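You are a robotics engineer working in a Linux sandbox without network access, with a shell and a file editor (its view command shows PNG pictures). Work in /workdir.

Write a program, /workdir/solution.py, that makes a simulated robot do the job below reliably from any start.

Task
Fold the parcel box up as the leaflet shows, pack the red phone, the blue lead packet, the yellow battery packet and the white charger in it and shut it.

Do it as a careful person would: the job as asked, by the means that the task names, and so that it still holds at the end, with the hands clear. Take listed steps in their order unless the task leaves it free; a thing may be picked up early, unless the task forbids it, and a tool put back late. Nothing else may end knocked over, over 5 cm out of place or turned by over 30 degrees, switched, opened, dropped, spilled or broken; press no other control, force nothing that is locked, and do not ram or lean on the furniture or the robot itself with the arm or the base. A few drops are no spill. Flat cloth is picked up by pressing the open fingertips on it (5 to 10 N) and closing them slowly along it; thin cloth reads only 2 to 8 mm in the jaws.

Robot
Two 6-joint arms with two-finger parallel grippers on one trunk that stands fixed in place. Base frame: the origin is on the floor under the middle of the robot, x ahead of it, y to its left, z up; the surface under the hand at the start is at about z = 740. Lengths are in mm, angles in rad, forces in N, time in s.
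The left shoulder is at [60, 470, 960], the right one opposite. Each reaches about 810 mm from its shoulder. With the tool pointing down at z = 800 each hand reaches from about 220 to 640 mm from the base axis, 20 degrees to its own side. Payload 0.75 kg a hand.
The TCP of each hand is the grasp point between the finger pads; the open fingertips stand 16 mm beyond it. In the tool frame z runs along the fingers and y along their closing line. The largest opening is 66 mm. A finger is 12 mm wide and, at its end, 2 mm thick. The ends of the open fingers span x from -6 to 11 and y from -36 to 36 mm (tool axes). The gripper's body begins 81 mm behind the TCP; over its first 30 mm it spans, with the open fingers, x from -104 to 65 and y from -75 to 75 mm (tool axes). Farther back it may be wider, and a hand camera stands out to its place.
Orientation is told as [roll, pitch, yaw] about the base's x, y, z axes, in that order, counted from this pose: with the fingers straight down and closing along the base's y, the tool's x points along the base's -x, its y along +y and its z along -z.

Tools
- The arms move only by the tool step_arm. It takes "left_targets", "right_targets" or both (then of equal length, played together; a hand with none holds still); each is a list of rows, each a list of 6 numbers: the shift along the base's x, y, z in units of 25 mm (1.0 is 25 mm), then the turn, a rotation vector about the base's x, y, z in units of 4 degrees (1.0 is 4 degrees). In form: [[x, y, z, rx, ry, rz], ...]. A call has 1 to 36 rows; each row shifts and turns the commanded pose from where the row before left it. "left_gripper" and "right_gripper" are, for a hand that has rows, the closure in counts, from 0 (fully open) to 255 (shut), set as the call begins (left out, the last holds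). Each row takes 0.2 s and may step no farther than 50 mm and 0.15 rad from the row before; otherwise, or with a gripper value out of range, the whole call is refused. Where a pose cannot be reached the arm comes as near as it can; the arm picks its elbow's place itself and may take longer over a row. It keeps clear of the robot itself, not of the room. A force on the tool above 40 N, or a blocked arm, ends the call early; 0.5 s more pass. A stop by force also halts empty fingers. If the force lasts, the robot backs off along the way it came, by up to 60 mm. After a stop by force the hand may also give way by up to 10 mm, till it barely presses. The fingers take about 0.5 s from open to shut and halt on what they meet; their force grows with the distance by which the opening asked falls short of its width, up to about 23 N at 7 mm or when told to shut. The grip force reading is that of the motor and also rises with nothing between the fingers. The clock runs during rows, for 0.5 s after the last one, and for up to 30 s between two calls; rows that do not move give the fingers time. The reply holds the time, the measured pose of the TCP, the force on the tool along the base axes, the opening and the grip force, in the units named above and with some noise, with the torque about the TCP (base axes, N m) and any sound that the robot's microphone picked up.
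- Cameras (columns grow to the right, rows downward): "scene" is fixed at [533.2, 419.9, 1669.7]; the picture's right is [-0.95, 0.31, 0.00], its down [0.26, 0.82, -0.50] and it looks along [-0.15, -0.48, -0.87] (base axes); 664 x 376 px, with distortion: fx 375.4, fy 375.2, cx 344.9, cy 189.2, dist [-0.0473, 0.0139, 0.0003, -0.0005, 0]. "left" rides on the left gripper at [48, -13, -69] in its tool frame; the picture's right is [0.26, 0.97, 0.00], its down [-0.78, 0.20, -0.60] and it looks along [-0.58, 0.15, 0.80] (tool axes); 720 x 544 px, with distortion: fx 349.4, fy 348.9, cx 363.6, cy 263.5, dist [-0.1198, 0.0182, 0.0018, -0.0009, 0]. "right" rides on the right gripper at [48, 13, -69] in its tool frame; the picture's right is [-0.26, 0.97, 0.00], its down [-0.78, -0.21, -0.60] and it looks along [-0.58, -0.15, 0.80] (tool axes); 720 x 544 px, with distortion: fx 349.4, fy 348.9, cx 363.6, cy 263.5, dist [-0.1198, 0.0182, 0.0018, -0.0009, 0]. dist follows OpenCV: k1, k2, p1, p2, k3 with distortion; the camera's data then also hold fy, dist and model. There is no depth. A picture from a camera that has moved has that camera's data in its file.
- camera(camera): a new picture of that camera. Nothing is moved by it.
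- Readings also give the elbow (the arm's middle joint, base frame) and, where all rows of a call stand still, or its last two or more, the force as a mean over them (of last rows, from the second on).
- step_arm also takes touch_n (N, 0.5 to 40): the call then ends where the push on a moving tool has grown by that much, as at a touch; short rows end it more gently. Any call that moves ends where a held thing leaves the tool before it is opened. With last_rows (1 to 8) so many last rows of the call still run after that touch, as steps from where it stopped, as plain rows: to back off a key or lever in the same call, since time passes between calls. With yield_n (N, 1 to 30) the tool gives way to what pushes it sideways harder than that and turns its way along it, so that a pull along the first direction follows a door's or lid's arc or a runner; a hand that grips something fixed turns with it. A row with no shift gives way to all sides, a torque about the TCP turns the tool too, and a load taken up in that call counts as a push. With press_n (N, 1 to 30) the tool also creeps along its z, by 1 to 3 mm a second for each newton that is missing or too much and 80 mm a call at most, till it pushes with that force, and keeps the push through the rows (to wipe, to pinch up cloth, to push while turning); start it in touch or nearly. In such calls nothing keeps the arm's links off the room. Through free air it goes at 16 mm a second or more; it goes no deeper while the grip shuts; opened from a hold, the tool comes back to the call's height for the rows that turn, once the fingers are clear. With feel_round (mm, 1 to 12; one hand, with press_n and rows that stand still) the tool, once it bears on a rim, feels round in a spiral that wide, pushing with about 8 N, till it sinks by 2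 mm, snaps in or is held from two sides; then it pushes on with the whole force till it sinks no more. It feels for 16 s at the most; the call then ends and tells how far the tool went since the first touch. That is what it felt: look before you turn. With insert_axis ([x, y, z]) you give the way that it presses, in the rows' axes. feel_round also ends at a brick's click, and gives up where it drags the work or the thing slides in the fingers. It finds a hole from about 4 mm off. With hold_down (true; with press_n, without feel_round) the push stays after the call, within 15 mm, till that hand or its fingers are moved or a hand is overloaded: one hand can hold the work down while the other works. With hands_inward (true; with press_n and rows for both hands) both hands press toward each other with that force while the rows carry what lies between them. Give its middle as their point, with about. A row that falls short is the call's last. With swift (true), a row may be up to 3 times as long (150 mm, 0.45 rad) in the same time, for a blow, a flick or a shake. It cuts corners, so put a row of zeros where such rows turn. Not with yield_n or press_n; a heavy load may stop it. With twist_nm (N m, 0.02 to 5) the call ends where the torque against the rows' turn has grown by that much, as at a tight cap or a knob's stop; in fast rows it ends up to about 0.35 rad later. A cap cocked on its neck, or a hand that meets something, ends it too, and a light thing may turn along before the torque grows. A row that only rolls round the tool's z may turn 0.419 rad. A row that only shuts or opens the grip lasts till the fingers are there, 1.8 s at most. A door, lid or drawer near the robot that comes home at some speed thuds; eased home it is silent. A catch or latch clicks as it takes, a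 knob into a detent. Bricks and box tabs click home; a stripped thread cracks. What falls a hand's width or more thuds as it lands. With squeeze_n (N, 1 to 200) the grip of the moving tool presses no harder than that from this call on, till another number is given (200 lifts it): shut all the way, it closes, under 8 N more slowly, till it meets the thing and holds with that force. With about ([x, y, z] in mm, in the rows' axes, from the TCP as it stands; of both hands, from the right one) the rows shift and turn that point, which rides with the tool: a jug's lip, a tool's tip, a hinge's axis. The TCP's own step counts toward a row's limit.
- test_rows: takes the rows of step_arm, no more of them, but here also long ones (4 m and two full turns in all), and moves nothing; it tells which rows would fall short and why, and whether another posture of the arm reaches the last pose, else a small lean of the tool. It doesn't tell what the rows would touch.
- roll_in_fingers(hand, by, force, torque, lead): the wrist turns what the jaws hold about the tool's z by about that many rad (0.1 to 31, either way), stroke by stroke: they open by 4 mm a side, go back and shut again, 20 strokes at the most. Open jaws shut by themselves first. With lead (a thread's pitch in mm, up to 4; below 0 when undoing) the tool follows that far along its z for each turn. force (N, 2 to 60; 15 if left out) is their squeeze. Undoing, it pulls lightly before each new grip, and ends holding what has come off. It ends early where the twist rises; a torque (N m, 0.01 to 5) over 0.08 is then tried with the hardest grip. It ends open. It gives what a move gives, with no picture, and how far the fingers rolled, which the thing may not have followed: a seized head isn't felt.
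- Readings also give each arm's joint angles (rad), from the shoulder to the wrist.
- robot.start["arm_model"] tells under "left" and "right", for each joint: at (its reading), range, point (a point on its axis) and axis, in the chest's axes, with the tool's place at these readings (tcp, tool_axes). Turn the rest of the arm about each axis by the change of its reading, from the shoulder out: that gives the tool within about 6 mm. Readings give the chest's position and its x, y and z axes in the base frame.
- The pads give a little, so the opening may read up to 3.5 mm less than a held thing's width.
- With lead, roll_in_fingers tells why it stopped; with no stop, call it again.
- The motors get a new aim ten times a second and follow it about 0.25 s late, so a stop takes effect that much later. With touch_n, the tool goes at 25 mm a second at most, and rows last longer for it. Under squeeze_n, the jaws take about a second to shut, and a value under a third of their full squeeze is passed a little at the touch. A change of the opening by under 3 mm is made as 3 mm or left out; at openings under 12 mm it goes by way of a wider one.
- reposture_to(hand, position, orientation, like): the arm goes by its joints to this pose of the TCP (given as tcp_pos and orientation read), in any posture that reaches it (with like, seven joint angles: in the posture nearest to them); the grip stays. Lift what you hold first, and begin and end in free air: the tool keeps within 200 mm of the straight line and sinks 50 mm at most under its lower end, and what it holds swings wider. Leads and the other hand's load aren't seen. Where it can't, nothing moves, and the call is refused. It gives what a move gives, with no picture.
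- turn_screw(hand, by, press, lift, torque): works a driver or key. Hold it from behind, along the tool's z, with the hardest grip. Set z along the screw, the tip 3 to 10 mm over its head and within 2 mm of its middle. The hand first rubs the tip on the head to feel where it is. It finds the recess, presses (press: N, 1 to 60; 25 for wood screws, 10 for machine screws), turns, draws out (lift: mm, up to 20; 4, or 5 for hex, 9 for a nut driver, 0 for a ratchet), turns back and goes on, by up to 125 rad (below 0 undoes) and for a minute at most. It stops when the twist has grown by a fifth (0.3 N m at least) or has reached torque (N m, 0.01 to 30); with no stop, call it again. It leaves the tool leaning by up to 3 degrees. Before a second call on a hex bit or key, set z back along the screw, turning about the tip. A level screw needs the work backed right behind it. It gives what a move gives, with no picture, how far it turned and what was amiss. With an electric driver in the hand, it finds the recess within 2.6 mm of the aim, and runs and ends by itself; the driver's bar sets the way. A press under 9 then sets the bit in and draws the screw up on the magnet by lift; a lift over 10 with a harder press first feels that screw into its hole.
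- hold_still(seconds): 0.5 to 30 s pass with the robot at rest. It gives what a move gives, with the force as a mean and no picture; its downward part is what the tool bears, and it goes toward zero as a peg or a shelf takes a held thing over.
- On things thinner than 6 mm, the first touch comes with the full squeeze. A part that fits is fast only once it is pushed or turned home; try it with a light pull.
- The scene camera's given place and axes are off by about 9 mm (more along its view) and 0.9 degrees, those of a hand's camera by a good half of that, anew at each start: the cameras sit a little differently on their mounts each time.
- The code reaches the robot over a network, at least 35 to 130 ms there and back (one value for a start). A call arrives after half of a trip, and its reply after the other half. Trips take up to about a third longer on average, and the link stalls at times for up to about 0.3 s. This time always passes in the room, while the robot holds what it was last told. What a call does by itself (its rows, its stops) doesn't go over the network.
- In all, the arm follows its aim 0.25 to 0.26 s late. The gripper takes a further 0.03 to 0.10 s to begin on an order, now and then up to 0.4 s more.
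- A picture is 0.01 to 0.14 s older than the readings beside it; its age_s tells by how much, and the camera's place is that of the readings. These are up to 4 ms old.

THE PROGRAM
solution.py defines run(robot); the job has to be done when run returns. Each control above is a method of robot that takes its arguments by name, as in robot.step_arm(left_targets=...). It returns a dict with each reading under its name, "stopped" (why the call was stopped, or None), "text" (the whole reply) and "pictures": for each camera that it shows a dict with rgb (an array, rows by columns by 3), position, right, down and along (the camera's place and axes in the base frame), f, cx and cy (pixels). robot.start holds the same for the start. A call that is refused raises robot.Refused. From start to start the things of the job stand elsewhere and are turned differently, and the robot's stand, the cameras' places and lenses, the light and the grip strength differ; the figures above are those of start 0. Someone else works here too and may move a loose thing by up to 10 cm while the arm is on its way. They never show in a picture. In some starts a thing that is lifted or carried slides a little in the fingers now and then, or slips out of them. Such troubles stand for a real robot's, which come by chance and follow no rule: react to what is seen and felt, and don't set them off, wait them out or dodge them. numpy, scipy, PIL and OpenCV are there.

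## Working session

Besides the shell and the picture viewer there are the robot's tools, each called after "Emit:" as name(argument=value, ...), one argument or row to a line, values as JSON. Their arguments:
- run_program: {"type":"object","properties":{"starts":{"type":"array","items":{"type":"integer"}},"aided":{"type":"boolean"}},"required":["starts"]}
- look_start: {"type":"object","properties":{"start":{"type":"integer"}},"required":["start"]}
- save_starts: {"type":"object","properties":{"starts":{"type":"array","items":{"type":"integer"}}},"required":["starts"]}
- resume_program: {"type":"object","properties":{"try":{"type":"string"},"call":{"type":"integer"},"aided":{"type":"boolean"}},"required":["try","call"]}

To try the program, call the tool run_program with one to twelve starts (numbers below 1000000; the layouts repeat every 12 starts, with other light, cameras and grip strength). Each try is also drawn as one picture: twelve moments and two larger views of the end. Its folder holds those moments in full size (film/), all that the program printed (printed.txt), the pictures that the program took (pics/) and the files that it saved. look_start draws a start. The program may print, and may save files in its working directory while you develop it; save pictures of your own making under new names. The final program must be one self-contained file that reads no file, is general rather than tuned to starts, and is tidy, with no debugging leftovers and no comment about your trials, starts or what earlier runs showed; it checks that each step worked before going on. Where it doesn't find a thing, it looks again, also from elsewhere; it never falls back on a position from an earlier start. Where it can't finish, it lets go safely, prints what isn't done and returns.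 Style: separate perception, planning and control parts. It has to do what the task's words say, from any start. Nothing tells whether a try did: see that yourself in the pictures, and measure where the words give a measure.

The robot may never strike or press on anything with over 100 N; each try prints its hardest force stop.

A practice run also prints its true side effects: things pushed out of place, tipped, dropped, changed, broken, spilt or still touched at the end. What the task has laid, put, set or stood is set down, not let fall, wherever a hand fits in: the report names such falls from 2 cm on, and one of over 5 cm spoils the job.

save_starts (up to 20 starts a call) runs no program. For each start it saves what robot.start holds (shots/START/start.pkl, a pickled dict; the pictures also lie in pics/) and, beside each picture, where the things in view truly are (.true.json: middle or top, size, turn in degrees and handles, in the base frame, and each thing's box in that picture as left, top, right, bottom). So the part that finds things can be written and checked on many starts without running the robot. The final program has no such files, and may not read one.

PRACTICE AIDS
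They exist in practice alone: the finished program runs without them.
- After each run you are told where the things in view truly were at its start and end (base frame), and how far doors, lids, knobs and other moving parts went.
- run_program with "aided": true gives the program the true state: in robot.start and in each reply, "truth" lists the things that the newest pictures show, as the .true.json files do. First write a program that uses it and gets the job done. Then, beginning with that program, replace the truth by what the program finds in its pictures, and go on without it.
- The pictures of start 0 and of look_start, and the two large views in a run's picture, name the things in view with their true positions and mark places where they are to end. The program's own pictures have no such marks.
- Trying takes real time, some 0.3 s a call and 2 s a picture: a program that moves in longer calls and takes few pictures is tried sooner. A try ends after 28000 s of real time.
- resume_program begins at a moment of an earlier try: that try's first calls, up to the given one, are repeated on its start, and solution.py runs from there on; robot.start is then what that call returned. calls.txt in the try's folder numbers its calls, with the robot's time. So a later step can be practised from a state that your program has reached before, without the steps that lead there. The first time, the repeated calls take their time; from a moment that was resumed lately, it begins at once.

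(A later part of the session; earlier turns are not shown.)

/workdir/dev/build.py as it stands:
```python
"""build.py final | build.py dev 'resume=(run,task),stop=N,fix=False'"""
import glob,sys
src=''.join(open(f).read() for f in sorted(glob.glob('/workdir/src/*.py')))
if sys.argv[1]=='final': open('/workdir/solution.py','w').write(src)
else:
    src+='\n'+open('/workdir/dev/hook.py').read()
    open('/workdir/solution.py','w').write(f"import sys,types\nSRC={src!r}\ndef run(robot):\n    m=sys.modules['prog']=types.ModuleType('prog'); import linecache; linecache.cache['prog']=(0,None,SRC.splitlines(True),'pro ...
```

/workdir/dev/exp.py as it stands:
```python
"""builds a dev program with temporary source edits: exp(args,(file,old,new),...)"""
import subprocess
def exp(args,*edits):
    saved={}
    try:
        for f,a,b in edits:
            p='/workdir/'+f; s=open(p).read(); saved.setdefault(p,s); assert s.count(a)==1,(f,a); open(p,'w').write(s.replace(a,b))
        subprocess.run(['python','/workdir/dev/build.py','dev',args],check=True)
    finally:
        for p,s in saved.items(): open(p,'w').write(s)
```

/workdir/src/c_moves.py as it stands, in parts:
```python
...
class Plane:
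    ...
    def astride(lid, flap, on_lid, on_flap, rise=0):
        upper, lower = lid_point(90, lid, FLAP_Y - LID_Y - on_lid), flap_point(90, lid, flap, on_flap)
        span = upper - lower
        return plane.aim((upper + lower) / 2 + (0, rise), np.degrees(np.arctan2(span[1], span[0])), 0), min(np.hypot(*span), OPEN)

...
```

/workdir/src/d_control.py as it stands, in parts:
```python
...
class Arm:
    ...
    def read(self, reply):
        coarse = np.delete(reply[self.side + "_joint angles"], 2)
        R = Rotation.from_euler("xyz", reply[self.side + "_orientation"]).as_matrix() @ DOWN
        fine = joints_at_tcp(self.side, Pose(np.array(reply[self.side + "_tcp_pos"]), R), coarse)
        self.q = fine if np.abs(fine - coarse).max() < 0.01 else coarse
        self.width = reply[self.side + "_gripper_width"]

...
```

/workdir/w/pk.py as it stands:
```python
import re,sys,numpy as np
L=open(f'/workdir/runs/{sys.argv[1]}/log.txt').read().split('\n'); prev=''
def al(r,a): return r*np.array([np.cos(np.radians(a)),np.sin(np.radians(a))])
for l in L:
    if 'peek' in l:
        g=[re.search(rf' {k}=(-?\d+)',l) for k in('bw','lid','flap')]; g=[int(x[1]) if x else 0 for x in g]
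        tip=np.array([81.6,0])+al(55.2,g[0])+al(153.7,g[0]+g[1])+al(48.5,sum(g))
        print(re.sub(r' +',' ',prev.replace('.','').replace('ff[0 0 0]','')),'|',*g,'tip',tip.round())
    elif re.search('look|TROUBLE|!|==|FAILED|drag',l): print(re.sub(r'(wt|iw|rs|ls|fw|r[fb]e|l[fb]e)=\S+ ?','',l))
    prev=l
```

```bash
cd /workdir; cat src/c_plans.py
```

```text
# ======================================================================================
# Planning: where the box has to lie for a fold, which hands do it, and how they get there
# ======================================================================================

WORLD = Pose(np.zeros(3), np.eye(3))
FOREARM = block((-25, -25, 0), (25, 25, 300), 25)
PLACES = np.array(list(itertools.product(range(260, 561, 12), range(-280, 221, 15))), float)
EASE, CONTENT = 22.0, 8.0
DRAG_POINTS = (("base", 0, 0), ("base", 60, 0), ("base", -60, 0), ("lid", 0, 170), ("lid", 60, 250), ("lid", -60, 250),
               *((name, x, y) for name, y in (("inner wall", -170), ("front wall", -110), ("back wall", 115)) for x in (-60, 60)),
               *((side_name(sx), sx * 130, 0) for sx in (1, -1)))

# A stage of a hand's work; a joined one has to be reached from the one before without the wrist swinging round.
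Posture = namedtuple("Posture", "side aim width joined", defaults=(False,))
# Passes are both hands' aims at the moments when they work close together.
Rehearsal = namedtuple("Rehearsal", "script postures passes shapes gap angles")


def gap(first, second):
    """About the least distance between two lists of (solid, pose) bodies; below zero where they overlap."""
    least = np.inf
    for bodies, others in ((first, second), (second, first)):
        points = np.concatenate([place(pose, solid.probes) for solid, pose in bodies])
        least = min(least, *(solid.distance((points - pose.p) @ pose.R).min() for solid, pose in others))
    return least


def corners_of(bodies):
    return np.concatenate([place(pose, solid.corners) for solid, pose in bodies])


def box_shape(angles, frame=WORLD):
    return [(PANELS[name].solid, pose) for name, pose in panel_poses(angles, frame).items()]


def thinned(points, spacing):
    return points[np.unique((points / spacing).round(), axis=0, return_index=True)[1]]


def panel_grid(solid):
    low, high = solid.corners.min(0), solid.corners.max(0)
    axes = [np.linspace(low[k], high[k], int((high[k] - low[k]) / 34) + 2) for k in (0, 1)]
    points = np.array(list(itertools.product(*axes, [SKIN])))
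    return np.concatenate([points[solid.distance(points) < 0.1], solid.corners[solid.corners[:, 2] > 0]])


PANEL_GRIDS = {name: panel_grid(part.solid) for name, part in PANELS.items()}
HAND_POINTS = thinned(np.concatenate([solid.probes for solid in HAND_BODY]), 28)


def box_points(angles):
    return np.concatenate([place(pose, PANEL_GRIDS[name]) for name, pose in panel_poses(angles).items()])


def unfolded(script, angles):
    """A script's actions with each hold spelt out."""
    for action in script:
        if isinstance(action, Hold):
            yield from landing(angles, action)
        else:
            yield action


def rehearse(script, angles):
    """Runs through a script in the mind: the hands' postures, the box's shapes, and how near the hands come."""
    angles, postures, passes, now, least = dict(angles), [], [], {}, np.inf
    widths, joined, shapes = dict.fromkeys(SIDES, OPEN), dict.fromkeys(SIDES, False), [box_points(angles)]
    for action in unfolded(script(angles), angles):
        if isinstance(action, Expect):
            angles.update({name: span[1] for name, span in action.ranges.items()})
            shapes.append(box_points(angles))
        elif isinstance(action, Leave):
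            now.pop(action.side, None)
        elif not isinstance(action, (Look, Take)):
            side = action.side
            joined[side] &= not isinstance(action, Approach)
            if getattr(action, "grip", None) is not None and not getattr(action, "squeeze", None):
                widths[side] = action.grip
            for aim in action.aims if isinstance(action, Move) else [action.aim]:
                now[side] = aim, hand_bodies(aim, widths[side])
                if not any(other == side and np.abs(aim.p - old.p).max() < 12 and np.abs(aim.R - old.R).max() < 0.15
                           and (old.force[2] < -5) == (aim.force[2] < -5) for other, old, *_ in postures):
                    postures.append(Posture(side, aim, widths[side], joined[side]))
                    joined[side] = True
                    apart = gap(*(bodies for _, bodies in now.values())) if len(now) == 2 else np.inf
                    least = min(least, apart)
                    if apart < 80:
                        passes.append({one: now[one][0] for one in SIDES})
    return Rehearsal(script, postures, passes, thinned(np.concatenate(shapes), 15), least, angles)


def joint_ease(q):
    """How far, as a length at the hand, the joints are from their limits and from a stretched arm."""
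    stretch = 606 * (1 - np.cos((q[..., 2] - 0.196) / 2)) - 7
    limits = 150 * (np.minimum(q - JOINT_LOW - [0, 0, 0, 0, 0.1, 0], JOINT_HIGH - q).min(-1) - 0.04)
    return np.nan_to_num(np.minimum(stretch, limits), nan=-99)


class Planner:
    """Judges work at many spots at once. Ease is the least room left anywhere, in mm: work needs more than zero."""

    def __init__(self, belief):
        self.belief, self.table = belief, belief.table

    def frames(self, spots):
        return on_table(spots, self.belief.x[HEIGHT])

    def room(self, points, margin=4):
        """The least distance of each set of points from the robot's deck and from what stands round the table."""
        deck = np.maximum(points[..., 0] - DECK.corners[:, 0].max(), np.abs(points[..., 2] - 801) - 32)
        return np.minimum(deck - 4, self.table.clearance(points) - margin).min(-1)

    def thing_map(self, without=None):
        """For each cell of the table, as bits, the things that lie on it or close by."""
        bits = np.zeros(self.table.SHAPE, np.uint8)
        for name, body in zip(self.belief.things, self.belief.thing_bodies()):
            if name != without:
                bits[grow(self.table.under([body]), 2)] |= 1 << list(THINGS).index(name)
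        return bits

    def things_met(self, bits, points):
        low = points[..., 2] < self.belief.x[HEIGHT] + 36
        return np.bitwise_or.reduce(self.table.at(bits, points) * low, -1)

    def judge_hand(self, side, aim, width, frames, bits):
        tips = compose(frames, aim)
        q = joints_for(side, tips, self.belief.calibration(side))
        ease = joint_ease(q)
        met, fit = np.zeros(len(ease), np.uint8), ease > -20
        points = place(Pose(frames.p[fit], frames.R[fit]), corners_of(hand_bodies(aim, width)))
        ease[fit], met[fit] = np.minimum(ease[fit], self.room(points)), self.things_met(bits, points)
        if aim.force[2] < -5:
            ease = np.minimum(ease, self.table.at(self.table.inset, tips.p) - 15)
        return ease, met, q

    def judge_box(self, shape, frames, bits):
        points = place(frames, shape)
        support = self.table.at(self.table.inset, place(frames, PANELS["base"].solid.corners)).min(-1) + 45
        return np.minimum(self.room(points, 12), support), self.things_met(bits, points)

    def judge(self, postures, shape, spots, bits):
        """The ease at each spot, and the things in the way there."""
        ease, met = np.full(len(spots), EASE), np.zeros(len(spots), np.uint8)
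        last = {side: np.zeros((len(spots), 6)) for side in SIDES}
        for side, aim, width, joined in postures:
            live = ease > -20
            part, more, q = self.judge_hand(side, aim, width, self.frames(spots[live]), bits)
            part[joined & (np.abs(q - last[side][live]).max(1) > np.pi)] = -99
            ease[live], met[live], last[side][live] = np.minimum(ease[live], part), met[live] | more, q
        if shape is not None:
            live = ease > -20
            part, more = self.judge_box(shape, self.frames(spots[live]), bits)
            ease[live], met[live] = np.minimum(ease[live], part), met[live] | more
        return ease, met

    def forearm_ease(self, aims, frames):
        """The ease that the hands have from each other's forearm by the readings, which the robot keeps them apart by."""
        chains = {side: arm_chain(side, joints_for(side, compose(frames, aim), self.belief.calibration(side)))
                  for side, aim in aims.items()}
        gaps = []
        for side, (_, places, _) in chains.items():
            arm, offsets = (places[2] - places[4])[:, None], place(chains[OTHER[side]][0], HAND_POINTS) - places[4][:, None]
            share = np.clip((offsets * arm).sum(-1, keepdims=True) / (arm ** 2).sum(-1, keepdims=True), 0, 1)
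            gaps.append(np.linalg.norm(offsets - share * arm, axis=-1).min(-1))
        return np.interp(np.nan_to_num(np.min(gaps, 0)), (0, 48, 54, 59, 68), (-50, -3, 3, 9, EASE))

    def judge_option(self, option, spots, bits):
        ease, met = self.judge(option.postures, option.shapes, spots, bits)
        for aims in option.passes:
            live = ease > -8
            ease[live] = np.minimum(ease[live], self.forearm_ease(aims, self.frames(spots[live])))
        return ease, met

    def judge_options(self, rehearsals, spots, bits):
        """For each spot the best of a step's options: its number, its ease and the things in its way."""
        ease, met = map(np.array, zip(*(self.judge_option(option, spots, bits) for option in rehearsals)))
        cramp = np.array([[0.3 * max(18 - option.gap, 0) + 0.2 * k] for k, option in enumerate(rehearsals)])
        best = (ease - cramp - 6.0 * np.bitwise_count(met)).argmax(0)
        return best, ease[best, np.arange(len(spots))], met[best, np.arange(len(spots))]

    def rehearse_step(self, step, angles):
        rehearsals = [rehearse(script, angles) for script in step.options]
        widest = max(option.gap for option in rehearsals)
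        return [option for option in rehearsals if option.gap > min(6, widest - 3)]

    def best_spot(self, steps, rehearsals, yaws, bits):
        """The merit, the ease and the things in the way of the spot that suits the most steps, and that spot."""
        spots, here = np.array([(*xy, angle) for angle in yaws for xy in PLACES]), self.belief.spot
        least, blocked = np.full(len(spots), EASE), np.zeros(len(spots), np.uint8)
        for count, step in enumerate(steps):
            if count:
                rehearsals = self.rehearse_step(step, rehearsals[0].angles)
            _, ease, more = self.judge_options(rehearsals, spots, bits)
            ease = np.minimum(ease, least)
            if count and ease.max() < min(CONTENT + 4, least.max() - 1):
                break
            keep = ease > min(CONTENT, ease.max() - 1)
            spots, least, blocked = spots[keep], ease[keep], (blocked | more)[keep]
        merit = least - 3.0 * np.bitwise_count(blocked) - 0.015 * np.hypot(*(spots - here)[:, :2].T)
        best = (merit - 0.1 * np.abs(spots[:, 2] - 180)).argmax()
        return merit[best], least[best], blocked[best], spots[best]

    def work_spot(self, steps, drags):
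        """Where the box is to lie for the first step, and for as many after it as can be.

        Returns that spot or, where the box can stay, the script to use; and the things that are in the way.
        The box is kept with its lid toward the robot's right, and is turned no more than it has to be.
        The more drags there have been for this step, the less is asked of the spot."""
        may_turn = drags < 4
        here, bits = self.belief.spot, self.thing_map()
        rehearsals = self.rehearse_step(steps[0], self.belief.angles())
        (option,), (present,), (met,) = self.judge_options(rehearsals, here[None], bits)
        stay = None, rehearsals[option].script, met
        square = abs(wrap(here[2] - 180)) < 9 or self.belief.packed or not may_turn
        if present >= max(CONTENT - 4 * drags, -3) and square and not met:
            return stay
        results = []
        for yaws in [[here[2] % 360]] * bool(square) + [(175, 180, 185), range(140, 221, 10)] * may_turn:
            results.append(self.best_spot(steps, rehearsals, yaws, bits))
            if results[-1][1] > (2 if self.belief.packed else 5):
                break
        merit, least, blocked, spot = max(results, key=lambda result: result[1])
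        if present > 0 and (square or least < 5) and min(present, CONTENT + 4) - 3.0 * np.bitwise_count(met) > merit - 3:
            return stay
        if least < -3:
            raise Trouble(f"there is no place on the table at which the hands can {steps[0].name}")
        return spot, None, blocked

    def drag_holds(self, side, point, width, ways, bits):
        """The holds at a point that can drag the box: for each, along each way, its ease so far and the things met."""
        angles, frames, force = self.belief.angles(), self.frames(ways.reshape(-1, 3)), 12 + len(self.belief.packed) / 2
        holds = [Hold(side, *point, azimuth, lean, spin, width, force) for azimuth in range(0, 360, 45)
                 for lean, spin in ((0, 0), (15, 0), (15, 180), (30, 0), (30, 180))]
        lifted = {name: angles[name] for name in flattened(holds[0])}
        pressed = {**angles, **dict.fromkeys(lifted, 0.0)}
        if place(panel_poses(pressed)[point[0]], [(*point[1:], 0)])[0, 2] > 2 or sum(lifted.values()) > 85:
            return
        standing = [body for body in box_shape(pressed) if corners_of([body])[:, 2].max() > 12]
        standing += [(THING_SOLIDS[name], on_table(spot, CARD)) for name, spot in self.belief.packed.items()]
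        room, touched = self.judge_box(box_points(pressed), frames, bits)
        room, touched = room - min(room[0] - 4, 0), touched & ~touched[0]
        for hold in holds:
            aim = hold_aim(hold, {}, 0, hold.force)
            ease, met, q = self.judge_hand(side, aim, width, frames, bits)
            ease[np.abs(q[:, 5] - q[0, 5]) > np.pi] = -99
            if ease[0] > 1 and not (standing and min(gap(hand_bodies(raised(aim, rise), width), standing) for rise in (0, 40)) < 6):
                first = self.judge_hand(side, raised(hold_aim(hold, lifted, 8), 55), width, self.frames(ways[0, :1]), bits)[0]
                yield (hold, np.minimum.accumulate(np.minimum(np.minimum(ease, first), room).reshape(ways.shape[:2]), 1),
                       (met | touched).reshape(ways.shape[:2]))

    def drag(self, goal):
        """How to drag the box toward the goal: the holds, the spots on the way, and the things in it.

        One hand can only shift the box; it takes two, well apart, to turn it."""
        start, bits, angles = self.belief.spot, self.thing_map(), self.belief.angles()
        change = np.r_[(goal - start)[:2], wrap(goal[2] - start[2])]
        share = np.linspace(0, 1, int(np.abs(change * [1, 1, 4]).max() / 12) + 3)[:, None]
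        ways = start + change * (share + np.array([0, 1, -1])[:, None, None] * share * (1 - share) * [1, 1, -1])
        turning = abs(change[2]) > 1

        def rate(team):
            holds, ease, met = zip(*team)
            ease, met = np.min(ease, 0), np.bitwise_or.reduce(met)
            cost = sum(hold.lean / 15 + sum(angles[name] for name in flattened(hold)) / 5 for hold in holds)
            if len(holds) == 2:
                cost += max(260 - np.hypot(holds[0].x - holds[1].x, holds[0].y - holds[1].y), 0) ** 2 / 1000
            else:
                cost += np.hypot(holds[0].x, holds[0].y) / (25 if self.belief.packed else 100)
            results = [(-np.inf,)]
            for k, count in enumerate((ease > 1).sum(1)):
                blocked = np.bitwise_or.reduce(met[k, :count])
                merit = 60 * count / len(share) + min(ease[k, count - 1], 15) - 8.0 * np.bitwise_count(blocked)
                if count > 2:
                    results.append((merit - bool(k) - cost, holds, ways[k, :count], blocked))
            return max(results, key=lambda result: result[0])

        def apart(holds, spot):
            aims = [carried(self.frames(spot), hold_aim(hold, {})) for hold in holds]
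            return gap(*(self.arm_bodies(hold.side, joints_for(hold.side, aim), OPEN) for hold, aim in zip(holds, aims))) > 35

        left, right = ([one for point in DRAG_POINTS for one in sorted(
            self.drag_holds(side, point, 12 if turning else OPEN, ways, bits), key=lambda one: rate([one])[0])[-2:]] for side in SIDES)
        teams = itertools.product(left, right) if turning else zip(left + right)
        for merit, *plan in sorted(map(rate, teams), key=lambda result: -result[0]):
            if merit > -np.inf and (not turning or all(apart(plan[0], spot) for spot in plan[1][[0, -1]])):
                return plan
        if turning and np.hypot(*change[:2]) > 25:
            return self.drag(np.r_[goal[:2], start[2]])
        raise Trouble("no hand can drag the box")

    def grasps(self, name):
        """The ways to take a thing where it lies, the best first."""
        spots, bits, found = np.array([self.belief.things[name]]), self.thing_map(), []
        others = [body for other, body in zip(self.belief.things, self.belief.thing_bodies()) if other != name]
        for grasp in itertools.starmap(Grasp, itertools.product(SIDES, (90, -90), (0, 8, 15, 22, 30), (0, 180))):
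            aims = [grasp_aim(name, grasp), grasp_aim(name, grasp, CARRY), backed(grasp_aim(name, grasp), HOVER)]
            ease = self.judge([Posture(grasp.side, aim, OPEN) for aim in aims], None, spots, bits)[0][0]
            if ease > 0:
                hands = [hand_bodies(carried(self.frames(spots[0]), aim), grasp_opening(name)) for aim in aims[::2]]
                ease = min(ease, gap(sum(hands, []), others + self.belief.box_bodies()) + 6)
            if ease > 0:
                found.append((min(ease, 12) - grasp.lean / 30, grasp))
        return [grasp for _, grasp in sorted(found, reverse=True)]

    def pull(self, name):
        """How to slide a thing under the fingertips to where it can be taken: a grasp on its top, and its way."""
        here, bits = self.belief.things[name], self.thing_map(name)
        taken = (bits > 0) | self.table.under(self.belief.box_bodies())
        room = np.minimum(ndimage.distance_transform_edt(~taken) * self.table.CELL, self.table.inset + 10)
        moves = np.array([(*along(length, heading), spin) for length in (35, 60, 90, 130)
                          for heading in range(0, 360, 15) for spin in (0, 30, -30)])
        ways = here + moves[:, None] * np.linspace(0, 1, 11)[:, None]
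        free = self.table.at(room, place(self.frames(ways), THING_SOLIDS[name].probes)).min(-1)[:, 1:].min(-1)
        takes = [self.judge([Posture(grasp.side, grasp_aim(name, grasp, rise), OPEN) for rise in (0, CARRY)], None, ways[:, -1], bits)[0]
                 for grasp in itertools.starmap(Grasp, itertools.product(SIDES, (90, -90), (0, 15, 30), (0, 180)))]
        worth, best = np.minimum(3 * free - 3, np.max(takes, 0)), (0,)
        for grasp in itertools.starmap(Grasp, itertools.product(SIDES, range(0, 360, 20), (15, 25, 35), (0, 180))):
            postures = [Posture(grasp.side, backed(pull_aim(name, grasp), away), PULL_OPENING) for away in (0, HOVER)]
            if self.judge(postures, None, here[None], bits)[0][0] > 0:
                ease = self.judge(postures, None, ways.reshape(-1, 3), bits)[0].reshape(ways.shape[:2]).min(1)
                merit = np.minimum(worth, ease + 8) * (ease > 0) - np.abs(moves) @ (0.02, 0.02, 0.08) - grasp.lean / 30
                if merit.max() > best[0]:
                    best = merit.max(), grasp, ways[merit.argmax()]
        return best[1:]

    def stow_step(self, name):
        """The step that packs a thing: each way to take it, with each way round that leaves the hand room in the box."""
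        takes, options, box = {}, [], box_shape(self.belief.angles())[1:]
        for grasp in self.grasps(name):
            takes.setdefault(grasp._replace(azimuth=0), grasp)
        for take, azimuth in itertools.product(takes.values(), (90, -90)):
            aims = [carried(berth_frame(name), grasp_aim(name, take._replace(azimuth=azimuth), rise)) for rise in (0, 40, CARRY)]
            if min(gap(hand_bodies(aim, THINGS[name].size[0] + 4), box) for aim in aims) > -3:
                options += variants(stow, [name], [take], [azimuth])
        return Step(f"pack the {name}", {}, options)

    def free_spot(self, name, grasps, box_spots):
        """One of the grasps, and a place for the thing that is clear of the others and of the box at all its spots."""
        bits = self.thing_map(name)
        taken = bits > 0
        for spot in box_spots:
            taken |= self.table.under(box_shape(self.belief.angles(), self.frames(spot)))
            taken |= self.table.under(box_shape({name: self.belief.angle(name) * (name not in ("back wall", "lid"))
                                                 for name in HINGES}, self.frames(spot)))
        room = np.minimum(ndimage.distance_transform_edt(~taken) * self.table.CELL - 25, self.table.inset - 10)
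        here = self.belief.things[name]
        spots = np.array(list(itertools.product(range(240, 700, 20), range(-500, 501, 20), range(0, 360, 30))), float)
        spots = spots[self.table.at(room, spots) > THINGS[name].size[0] / 2]
        free = self.table.at(room, place(self.frames(spots), THING_SOLIDS[name].probes)).min(-1)
        cost = 0.02 * np.hypot(*(spots - here)[:, :2].T) + 0.01 * np.abs(wrap(spots[:, 2] - here[2]))
        best = (-np.inf,)
        for grasp in grasps[:6] if len(spots) else []:
            postures = [Posture(grasp.side, grasp_aim(name, grasp, rise), OPEN) for rise in (0, 110)]
            ease = np.minimum(self.judge(postures, None, spots, bits)[0], free)
            merit = np.where(ease > 0, ease - cost, -np.inf)
            if merit.max() > best[0] + 2:
                best = merit.max(), grasp, spots[merit.argmax()]
        if len(best) == 1:
            raise Trouble(f"there is no free place for the {name}")
        return best[1:]

    def arm_bodies(self, side, q, width):
        tip, places, _ = arm_chain(side, q, self.belief.calibration(side))
        z = (places[4] - places[2]) / np.linalg.norm(places[4] - places[2])
        x = np.cross(UP, z) / np.linalg.norm(np.cross(UP, z))
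        return hand_bodies(tip, width) + [(FOREARM, Pose(places[2], np.c_[x, np.cross(z, x), z]))]

    def clearances(self, side, q, width, other, load=None):
        """How clear an arm is of the other one, of the box and the things, of the table and of the room."""
        bodies = self.arm_bodies(side, q, width)
        if load:
            bodies.append((load[0], compose(bodies[-2][1], load[1])))
        points = np.concatenate([place(pose, solid.probes) for solid, pose in bodies])
        return np.array([gap(bodies, other), gap(bodies, self.belief.box_bodies() + self.belief.thing_bodies()),
                         points[:, 2].min() - self.belief.x[HEIGHT], self.room(points)])

    def route(self, side, start, goal, width, other, load=None):
        """Joint postures that lead from start to goal through free air; load is a held (solid, pose in the tip frame)."""
        calibration = self.belief.calibration(side)

        def aside(q, height, pulls=(0, 0.08, 0.16)):
            tip = tip_pose(side, q, calibration)
            home = np.r_[(SHOULDER[side] - tip.p)[:2], 0]
            moved = [joints_for(side, Pose(tip.p + height * UP + pull * home, tip.R), calibration) for pull in pulls]
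            return next(([q] for q in moved if joint_ease(q) > -5), [])

        def clear(q):
            return self.clearances(side, q, width, other, load)

        ends = np.minimum(clear(start), clear(goal))
        wanted, needed = np.minimum(ends - 2, (28, 18, 25, 10)), np.minimum(ends - (3, 10, 10, 10), (12, 4, 8, -2))
        near = [(50,), (120,), (190,), (25, (0.25, 0.15))]
        ways = [[], *([*aside(start, *a), *aside(goal, *a)] for a in near),
                *([*aside(start, *a), PARK, *aside(goal, *b)] for a, b in itertools.product([*near, (20,)], repeat=2))]
        best = 0, None
        for way in ways:
            postures, least = [], np.full(4, np.inf)
            for a, b in itertools.pairwise([start, *way, goal]):
                tips = tip_pose(side, a), tip_pose(side, b)
                count = int(max(np.abs(b - a).max() / 0.1, np.linalg.norm(tips[1].p - tips[0].p) / 26,
                                np.linalg.norm(turn_vector(tips[1].R @ tips[0].R.T)) / 0.095)) + 1
                postures += [a + (b - a) * (k + 1) / count for k in range(count)]
            for q in postures[:-1]:
                least = np.minimum(least, clear(q))
                if (least - needed).min() < best[0] and (least < wanted).any():
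                    break
            if (least >= wanted).all():
                return postures
            best = max(best, ((least - needed).min(), postures), key=lambda result: result[0])
        if best[1] is None:
            raise Trouble(f"the {side} hand finds no free way")
        return best[1]

    def viewpoints(self, side, target, width, other):
        """Postures from which a hand's camera sees the target between its fingers."""
        for azimuth, lean, height in itertools.product(range(0, 360, 45), (0, 20), (170, 240)):
            R = tool(azimuth, lean)
            q = joints_for(side, Pose(target - R @ (-25 - 0.25 * height, 0, height), R), self.belief.calibration(side))
            if joint_ease(q) > 3 and self.clearances(side, q, width, other).min() > 25:
                yield q


# A posture, the same for both arms, that is high and close to the arm's own shoulder.
PARK = np.array([0.3, -0.55, 1.85, 0.0, 1.45, 0.0])
```

```bash
cd /workdir; python dev/build.py dev 'most=2,calls=300,resume=("063_start8",15),peek=(492,900)'; (OMP_NUM_THREADS=1 python dev/dry2.py 8 2 > w/dry_a.txt 2>&1 &) ; sleep 1
```

```text
(no output)
```

Emit:
resume_program(
  try="063_start8",
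  call=453,
  aided=true,
)

```text
start 8: the program ran to its end; ended at 1257 s after 84 calls; force stops 0; side effects: none; picture: runs/069_start8/film.png
truly, at the start (base frame, mm): parcel box middle [379.0, -165.0, 741.0], turned 166.0 degrees; red phone middle [420.0, 102.0, 748.0], turned -102.0 degrees; parcel box inside top [379.0, -167.0, 743.0], turned 166.0 degrees; blue lead packet middle [426.0, 278.0, 750.0], turned 21.0 degrees; yellow battery packet middle [565.0, 122.0, 748.0], turned -43.0 degrees; white charger middle [275.0, 238.0, 752.0], turned -142.0 degrees; parcel box right front ear middle [279.0, -30.0, 741.0], turned to -0.0 degrees (shut 90.0, open 0.0); parcel box right side middle [254.0, -135.0, 741.0], turned to 0.0 degrees (shut 90.0, open 0.0); parcel box front wall middle [405.0, -59.0, 741.0], turned to -0.0 degrees (shut 90.0, open 0.0); parcel box wall top middle [412.0, -29.0, 741.0], turned to -0.0 degrees (shut 90.0, open 0.0); parcel box inner wall middle [419.0, 1.0, 741.0], turned to -0.0 degrees (shut 90.0, open 0.0); parcel box right back ear middle [229.0, -239.0, 741.0], turned to 0.0 degrees (shut 90.0, open 0.0); parcel box back wall middle [354.0, -271.0, 741.0], turned to -0.0 degrees (shut 90.0, open 0.0); parcel box left front ear middle [530.0, -91.0, 741.0], turned to -0.0 degrees (shut 90.0, open 0.0); parcel box left side middle [505.0, -195.0, 741.0], turned to 0.0 degrees (shut 90.0, open 0.0); parcel box right lid wing middle [214.0, -348.0, 741.0], turned to 0.0 degrees (shut 90.0, open 0.0)
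truly, at the end (base frame, mm): parcel box middle [401.0, 81.0, 741.0], turned 170.0 degrees; parcel box inside top [400.0, 79.0, 743.0], turned 170.0 degrees; parcel box wall top middle [415.0, 158.0, 797.0], turned to 81.5 degrees (shut 90.0, open 0.0)
truly, parts that move: parcel box right front ear turns from 90 (shut) to 0 (open) degrees: -0 at the start, -0 to 89.6 on the way, 89.6 at the end; parcel box right side turns from 90 (shut) to 0 (open) degrees: 0 at the start, 0 to 89.7 on the way, 89.7 at the end; parcel box front wall turns from 90 (shut) to 0 (open) degrees: -0 at the start, -0 to 89.6 on the way, 89.5 at the end; parcel box wall top turns from 90 (shut) to 0 (open) degrees: -0 at the start, -0 to 81.8 on the way, 81.5 at the end; parcel box inner wall turns from 90 (shut) to 0 (open) degrees: -0 at the start, -0 to 97.6 on the way, 97.6 at the end; parcel box right back ear turns from 90 (shut) to 0 (open) degrees: 0 at the start, 0 to 90.1 on the way, 90.1 at the end; parcel box back wall turns from 90 (shut) to 0 (open) degrees: -0 at the start, -0.1 to 90.5 on the way, 87.9 at the end; parcel box left front ear turns from 90 (shut) to 0 (open) degrees: -0 at the start, -0 to 89.6 on the way, 89.6 at the end
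DONE
```

```bash
cd /workdir; cat w/dry_a.txt | grep -v "drag\|aside"; python w/pk.py 069_start8 | tail -n +10
```

```text
== 8 [ 385. -166.  166.] calls 355 rows 4009 pics 90 t38
  pull yellow battery packet ('left', 140, 15, 180) [567. 117. 138.] -> [507. 117. 138.]
== 2 [356. -37. 162.] calls 352 rows 3939 pics 92 t39
#481 look l ok d[ 5.  0. -0.] flap=52 rw=99 lw=101 
#484 look r ok d[ 6.  1. -0.] lid=7 flap=52 rw=99 lw=101 
#489 look r ok d[ 5.  0. -0.] lid=9 flap=52 rw=99 lw=101 
#491 look r ok d[ 5.  0. -0.] bw=29 lid=9 flap=52 rw=99 lw=101 
#492 r [ -3 239 70] e[ 0 -1 -1] F[ 2 2 -6] w66 g0 | 32 9 52 tip [242. 179.]
#494 r [ -4 148 113] e[-1 1 -2] F[4 6 2] w66 g0 | 62 15 52 tip [112. 236.]
#496 r [-6 64 58] e[-3 0 1] F[3 8 5] w66 g0 | 90 59 52 tip [-95. 117.]
#498 l [ -0 -164 109] e[-0 2 0] F[-8 0 -5] w30 g0 | 90 58 52 tip [-94. 120.]
#500 look l ok d[ 4. -1. -0.] bw=90 lid=58 flap=52 rw=99(102) lw=101 
#502 look l ok bw=90 lid=58 flap=52 
#503 l [ -2 -56 126] e[ 1 1 -1] F[-2 2 5] w66 g0 | 90 58 52 tip [-94. 120.]
#505 l [ -4 -58 117] e[-1 -1 2] F[-9 5 -0] w62 g0 | 90 60 62 tip [-93. 106.]
#507 l [ -4 -53 109] e[-1 -1 1] F[-10 4 -1] w57 g0 | 90 62 78 tip [-85.  90.]
#509 l [ -4 -48 105] e[-1 -3 3] F[-1 -0 4] w48 g0 | 85 69 89 tip [-74.  79.]
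#511 l [ -5 -43 101] e[-2 -6 0] F[-1 -3 5] w34 g1 | 85 72 114 tip [-54.  67.]
#513 l [ -5 -46 91] e[-2 -5 0] F[ 0 -2 3] w32 g2 | 86 75 113 tip [-56.  57.]
#515 l [ -5 -49 83] e[-2 -4 -0] F[ 7 -6 3] w32 g3 | 86 78 109 tip [-60.  49.]
#517 l [ -6 -52 75] e[-3 -3 -0] F[ 5 -5 3] w34 g3 | 87 82 100 tip [-67.  36.]
#519 l [ -4 -58 78] e[-1 -0 1] F[ 7 -4 2] w37 g0 | 87 83 93 tip [-73.  34.]
#521 l [ -4 -73 73] e[-1 1 3] F[-6 6 -1] w66 g0 | 87 84 93 tip [-72.  31.]
#523 l [ -5 -77 137] e[-2 -2 1] F[-1 1 -4] w66 g0 | 87 84 93 tip [-72.  31.]
#525 look l ok bw=87 lid=84 flap=93(92?) 
#527 look l ok bw=87 lid=84 flap=93(103) 
#529 l [ -2 -77 51] e[ 1 -1 -4] F[-1 0 10] ff[ 0 0 -8] w66 g0 | 89 94 86 tip [-72.  -1.]
#531 r [ -3 162 149] e[ 0 0 -1] F[-5 -8 -4] w66 g0 | 88 94 86 tip [-72.   1.]
#533 l [ -2 -74 165] e[ 1 2 -0] F[ 0 1 -5] w66 g0 | 88 94 85 tip [-73.   1.]
#536 look l ok d[ 7. -3. -0.] bw=88 lid=94(92) flap=85 lw=100(103)
== end #536 t198
```

```bash
cd /workdir; python - <<'E'
exec(open('/workdir/dev/exp.py').read())
exp('most=3,calls=300,resume=("063_start8",15),peek=(505,900)',
 ('src/c_moves.py','''    for bent in (128, 136):
''','''    for bent in (128, 136):
        bad = isinstance(angles, Live) and bool(BAD) and BAD.pop()
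'''),
 ('src/c_moves.py','''            aim, width = astride(*stage)
''','''            aim, width = astride(*((stage[0], min(stage[1], 80), *stage[2:]) if bad else stage))
'''),
 ('src/c_moves.py','CLICK = "click"\n','CLICK = "click"\nBAD=[1,1]\nclass Live(dict): pass\n'),
 ('dev/hook.py','n0=P.n\n','n0=P.n; h.angles=Live(h.angles)\n'))
E
```

```text
(no output)
```

Emit:
resume_program(
  try="063_start8",
  call=453,
  aided=true,
)

```text
start 8: the program ran to its end; ended at 1427 s after 163 calls; force stops 1, the hardest at 40 N; side effects: none; picture: runs/070_start8/film.png
truly, at the start (base frame, mm): parcel box middle [379.0, -165.0, 741.0], turned 166.0 degrees; red phone middle [420.0, 102.0, 748.0], turned -102.0 degrees; parcel box inside top [379.0, -167.0, 743.0], turned 166.0 degrees; blue lead packet middle [426.0, 278.0, 750.0], turned 21.0 degrees; yellow battery packet middle [565.0, 122.0, 748.0], turned -43.0 degrees; white charger middle [275.0, 238.0, 752.0], turned -142.0 degrees; parcel box right front ear middle [279.0, -30.0, 741.0], turned to -0.0 degrees (shut 90.0, open 0.0); parcel box right side middle [254.0, -135.0, 741.0], turned to 0.0 degrees (shut 90.0, open 0.0); parcel box front wall middle [405.0, -59.0, 741.0], turned to -0.0 degrees (shut 90.0, open 0.0); parcel box wall top middle [412.0, -29.0, 741.0], turned to -0.0 degrees (shut 90.0, open 0.0); parcel box inner wall middle [419.0, 1.0, 741.0], turned to -0.0 degrees (shut 90.0, open 0.0); parcel box right back ear middle [229.0, -239.0, 741.0], turned to 0.0 degrees (shut 90.0, open 0.0); parcel box back wall middle [354.0, -271.0, 741.0], turned to -0.0 degrees (shut 90.0, open 0.0); parcel box left front ear middle [530.0, -91.0, 741.0], turned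 to -0.0 degrees (shut 90.0, open 0.0); parcel box left side middle [505.0, -195.0, 741.0], turned to 0.0 degrees (shut 90.0, open 0.0); parcel box right lid wing middle [214.0, -348.0, 741.0], turned to 0.0 degrees (shut 90.0, open 0.0)
truly, at the end (base frame, mm): parcel box middle [413.0, 83.0, 741.0], turned 173.0 degrees; red phone middle [358.0, 103.0, 751.0], turned 175.0 degrees; parcel box inside top [413.0, 82.0, 743.0], turned 173.0 degrees; blue lead packet middle [414.0, 101.0, 753.0], turned 170.0 degrees; yellow battery packet middle [469.0, 64.0, 751.0], turned 174.0 degrees; white charger middle [472.0, 123.0, 755.0], turned -6.0 degrees; parcel box lid flap middle [386.0, -156.0, 880.0], turned to 70.3 degrees (shut 90.0, open 0.0); parcel box wall top middle [422.0, 161.0, 797.0], turned to 80.7 degrees (shut 90.0, open 0.0); parcel box right lid wing middle [300.0, -86.0, 827.0], turned to 99.3 degrees (shut 90.0, open 0.0); parcel box lid middle [391.0, -107.0, 809.0], turned to 23.1 degrees (shut 90.0, open 0.0)
truly, parts that move: parcel box right front ear turns from 90 (shut) to 0 (open) degrees: -0 at the start, -0 to 89.6 on the way, 89.6 at the end; parcel box right side turns from 90 (shut) to 0 (open) degrees: 0 at the start, 0 to 89.8 on the way, 89.8 at the end; parcel box front wall turns from 90 (shut) to 0 (open) degrees: -0 at the start, -0 to 90.4 on the way, 89.6 at the end; parcel box wall top turns from 90 (shut) to 0 (open) degrees: -0 at the start, -0 to 81.8 on the way, 80.7 at the end; parcel box inner wall turns from 90 (shut) to 0 (open) degrees: -0 at the start, -0 to 98.5 on the way, 98.5 at the end; parcel box right back ear turns from 90 (shut) to 0 (open) degrees: 0 at the start, 0 to 124.9 on the way, 89.9 at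 the end; parcel box back wall turns from 90 (shut) to 0 (open) degrees: -0 at the start, -0.1 to 90.5 on the way, 45.8 at the end; parcel box left front ear turns from 90 (shut) to 0 (open) degrees: -0 at the start, -0 to 89.6 on the way, 89.6 at the end
Trying again: the flap does not go into the box.
Trying again: the box can't be made out.
Trying again: the box can't be made out.
FAILED in 15 RuntimeError('too much trouble')
```

```bash
cd /workdir; python w/pk.py 070_start8 | tail -n +15 | sed 's/ rw=.*//; s/F\[[^]]*\] //'
```

```text
#497 look l ok d[ 3. -2.  0.] bw=90 lid=58 flap=53
#505 l [ -4 -57 78] e[-1 -1 1] w49 g1 | 87 81 70 tip [-92.  46.]
#507 l [ -4 -58 78] e[-1 -0 1] w49 g0 | 88 82 62 tip [-98.  44.]
#509 l [ -3 -73 74] e[-0 2 3] w66 g0 | 90 81 61 tip [-100.   41.]
#511 l [ -3 -75 137] e[0 0 1] w65 g0 | 86 67 61 tip [-92.  98.]
#513 look l ok bw=86 lid=67 flap=61 
#515 look l ok bw=86 lid=67 flap=61 
#516 l [ -4 -62 107] e[-1 0 -1] w65 g0 | 86 68 61 tip [-92.  95.]
#518 l [ -4 -60 105] e[-0 -1 0] w61 g1 | 86 69 63 tip [-92.  90.]
#520 l [ -4 -54 108] e[-0 -1 0] w58 g0 | 86 68 70 tip [-88.  89.]
#522 l [ -3 -53 106] e[ 0 -1 -0] w58 g0 | 86 69 71 tip [-88.  85.]
#524 l [ -3 -52 105] e[ 0 -2 0] w58 g0 | 86 69 71 tip [-88.  85.]
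#526 l [ -3 -55 93] e[ 0 -1 1] w53 g1 | 86 74 73 tip [-88.  69.]
#528 l [ -3 -57 84] e[ 0 -2 0] w50 g1 | 86 78 72 tip [-89.  57.]
#530 l [ -3 -58 78] e[-0 -2 1] w48 g0 | 87 81 70 tip [-92.  46.]
#532 l [ -3 -58 78] e[0 0 1] w47 g0 | 87 82 62 tip [-97.  47.]
#534 l [ -3 -73 73] e[0 2 2] w66 g0 | 90 81 61 tip [-100.   41.]
#536 l [ -3 -75 137] e[-0 0 1] w66 g0 | 87 69 61 tip [-95.  88.]
#538 look l ok bw=87 lid=69 flap=61 
#538 TROUBLE the flap does not go into the box
#539 r [ -2 124 119] e[ 1 -2 -1] w66 g0 | 84 63 61 tip [-84. 116.]
#541 look l ok d[4. 1. 0.] bw=84(81) lid=63(65) flap=61 
#542 look l ok d[4. 1. 0.] bw=84(80) lid=62(65) flap=61 
#545 look l BAD d[12.  6. -3.] lid=45(65) flap=62 lw=101 
#547 look l BAD d[12.  6. -3.] bw=47(80) lid=45(65) flap=62 lw=101 
#549 look l BAD d[12.  6. -3.] bw=47(80) lid=45(65) flap=62 lw=101 
#551 look l BAD d[12.  6. -3.] lid=45(65) flap=62
#551 TROUBLE the box can't be made out
#552 look l ok d[ 5. -1. -0.] lid=45(50) flap=62
#553 look l ok d[ 5. -1. -0.] lid=45(49) flap=62(62?)
#554 look l ok d[ 5. -1. -0.] lid=45(50) flap=62
#556 look l ok d[ 5. -0. -0.] bw=47(42) lid=45(50) flap=62
#557 l [ -3 87 206] e[ 0 -0 -0] w44 g0 | 47 45 62 tip [ 70. 215.]
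#559 l [ -4 89 208] e[-1 2 2] w2 g21 | 44 49 53 tip [ 73. 219.]
#562 l [ -5 250 90] e[-2 -1 0] w2 g22 | 0 28 115 tip [234. 101.]
#564 l [ -2 188 136] e[1 2 2] w66 g0 | 10 46 75 tip [190. 174.]
#566 look l ok d[ 4.  1. -1.] bw=10 lid=46 flap=75
#569 look l ok d[ 4.  0. -1.] bw=13(9) lid=42(46) flap=68(76)
#570 l [ 2 -85 38] e[ 2 -0 -0] w30 g0 | 13 42 68 tip [197. 179.]
#573 look r BAD d[5. 0. 0.] bw=-0(9) lid=4(46) flap=89(76)
#575 look r BAD d[5. 0. 0.] bw=1(9) lid=12(46)
#577 look r BAD d[5. 0. 0.] bw=1(9)
#577 TROUBLE the box can't be made out
#578 l [ 1 -164 81] e[1 0 0] w66 g0 | 1 0 0 tip [339.   4.]
#580 look l BAD d[5. 0. 0.] bw=1(9?)
#582 look l ok d[ 5. -1. -1.] bw=1(9?) 
#583 look l ok d[ 5. -1. -1.] bw=1(9?) 
#586 look l ok d[ 5. -1. -1.] bw=1(9?)
#588 look l ok d[ 5. -1. -1.]
#591 look l ok d[ 5. -1. -1.] lid=12 
#592 l [ 0 -85 39] e[ 0 -0 0] w30 g0 | 0 12 0 tip [335.  42.]
#595 look r ok d[ 4. -1. -0.] lid=12 flap=70(74)
#596 r [ -3 258 45] e[ 0 -1 -1] w66 g0 | 0 12 70 tip [294.  80.]
#599 r [ -4 30 208] e[-1 0 0] w66 g0 | 0 54 70 tip [200. 165.]
#601 r [ -3 248 212] e[ 0 -1 -0] w66 g0 | 0 23 70 tip [276. 108.]
#603 look r ok d[ 4. -0.  0.] lid=23 flap=70
#605 look r ok d[4. 0. 0.] lid=23 flap=70
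#606 r [ -4 253 51] e[-1 -1 0] w66 g0 | 14 24 70 tip [241. 154.]
#608 r [ -2 148 117] e[ 1 -0 -1] w66 g0 | 44 42 70 tip [ 88. 211.]
#610 ! stopped in row 17 (right hand): the force on the tool passed its limit at 40 N (the readin []
#610 TROUBLE stopped in row 17 (right hand): the force on the tool passed its limit at 40 N
FAILED Traceback (most recent call last):
== end #610 t430
#611 l [ -7 -179 75] e[ 1 1 -2] w66 g0 | 70 56 70 tip [-36. 163.]
#613 r [-17 135 140] e[ 1 2 -5] w66 g0 | 46 40 70 tip [ 86. 213.]
```

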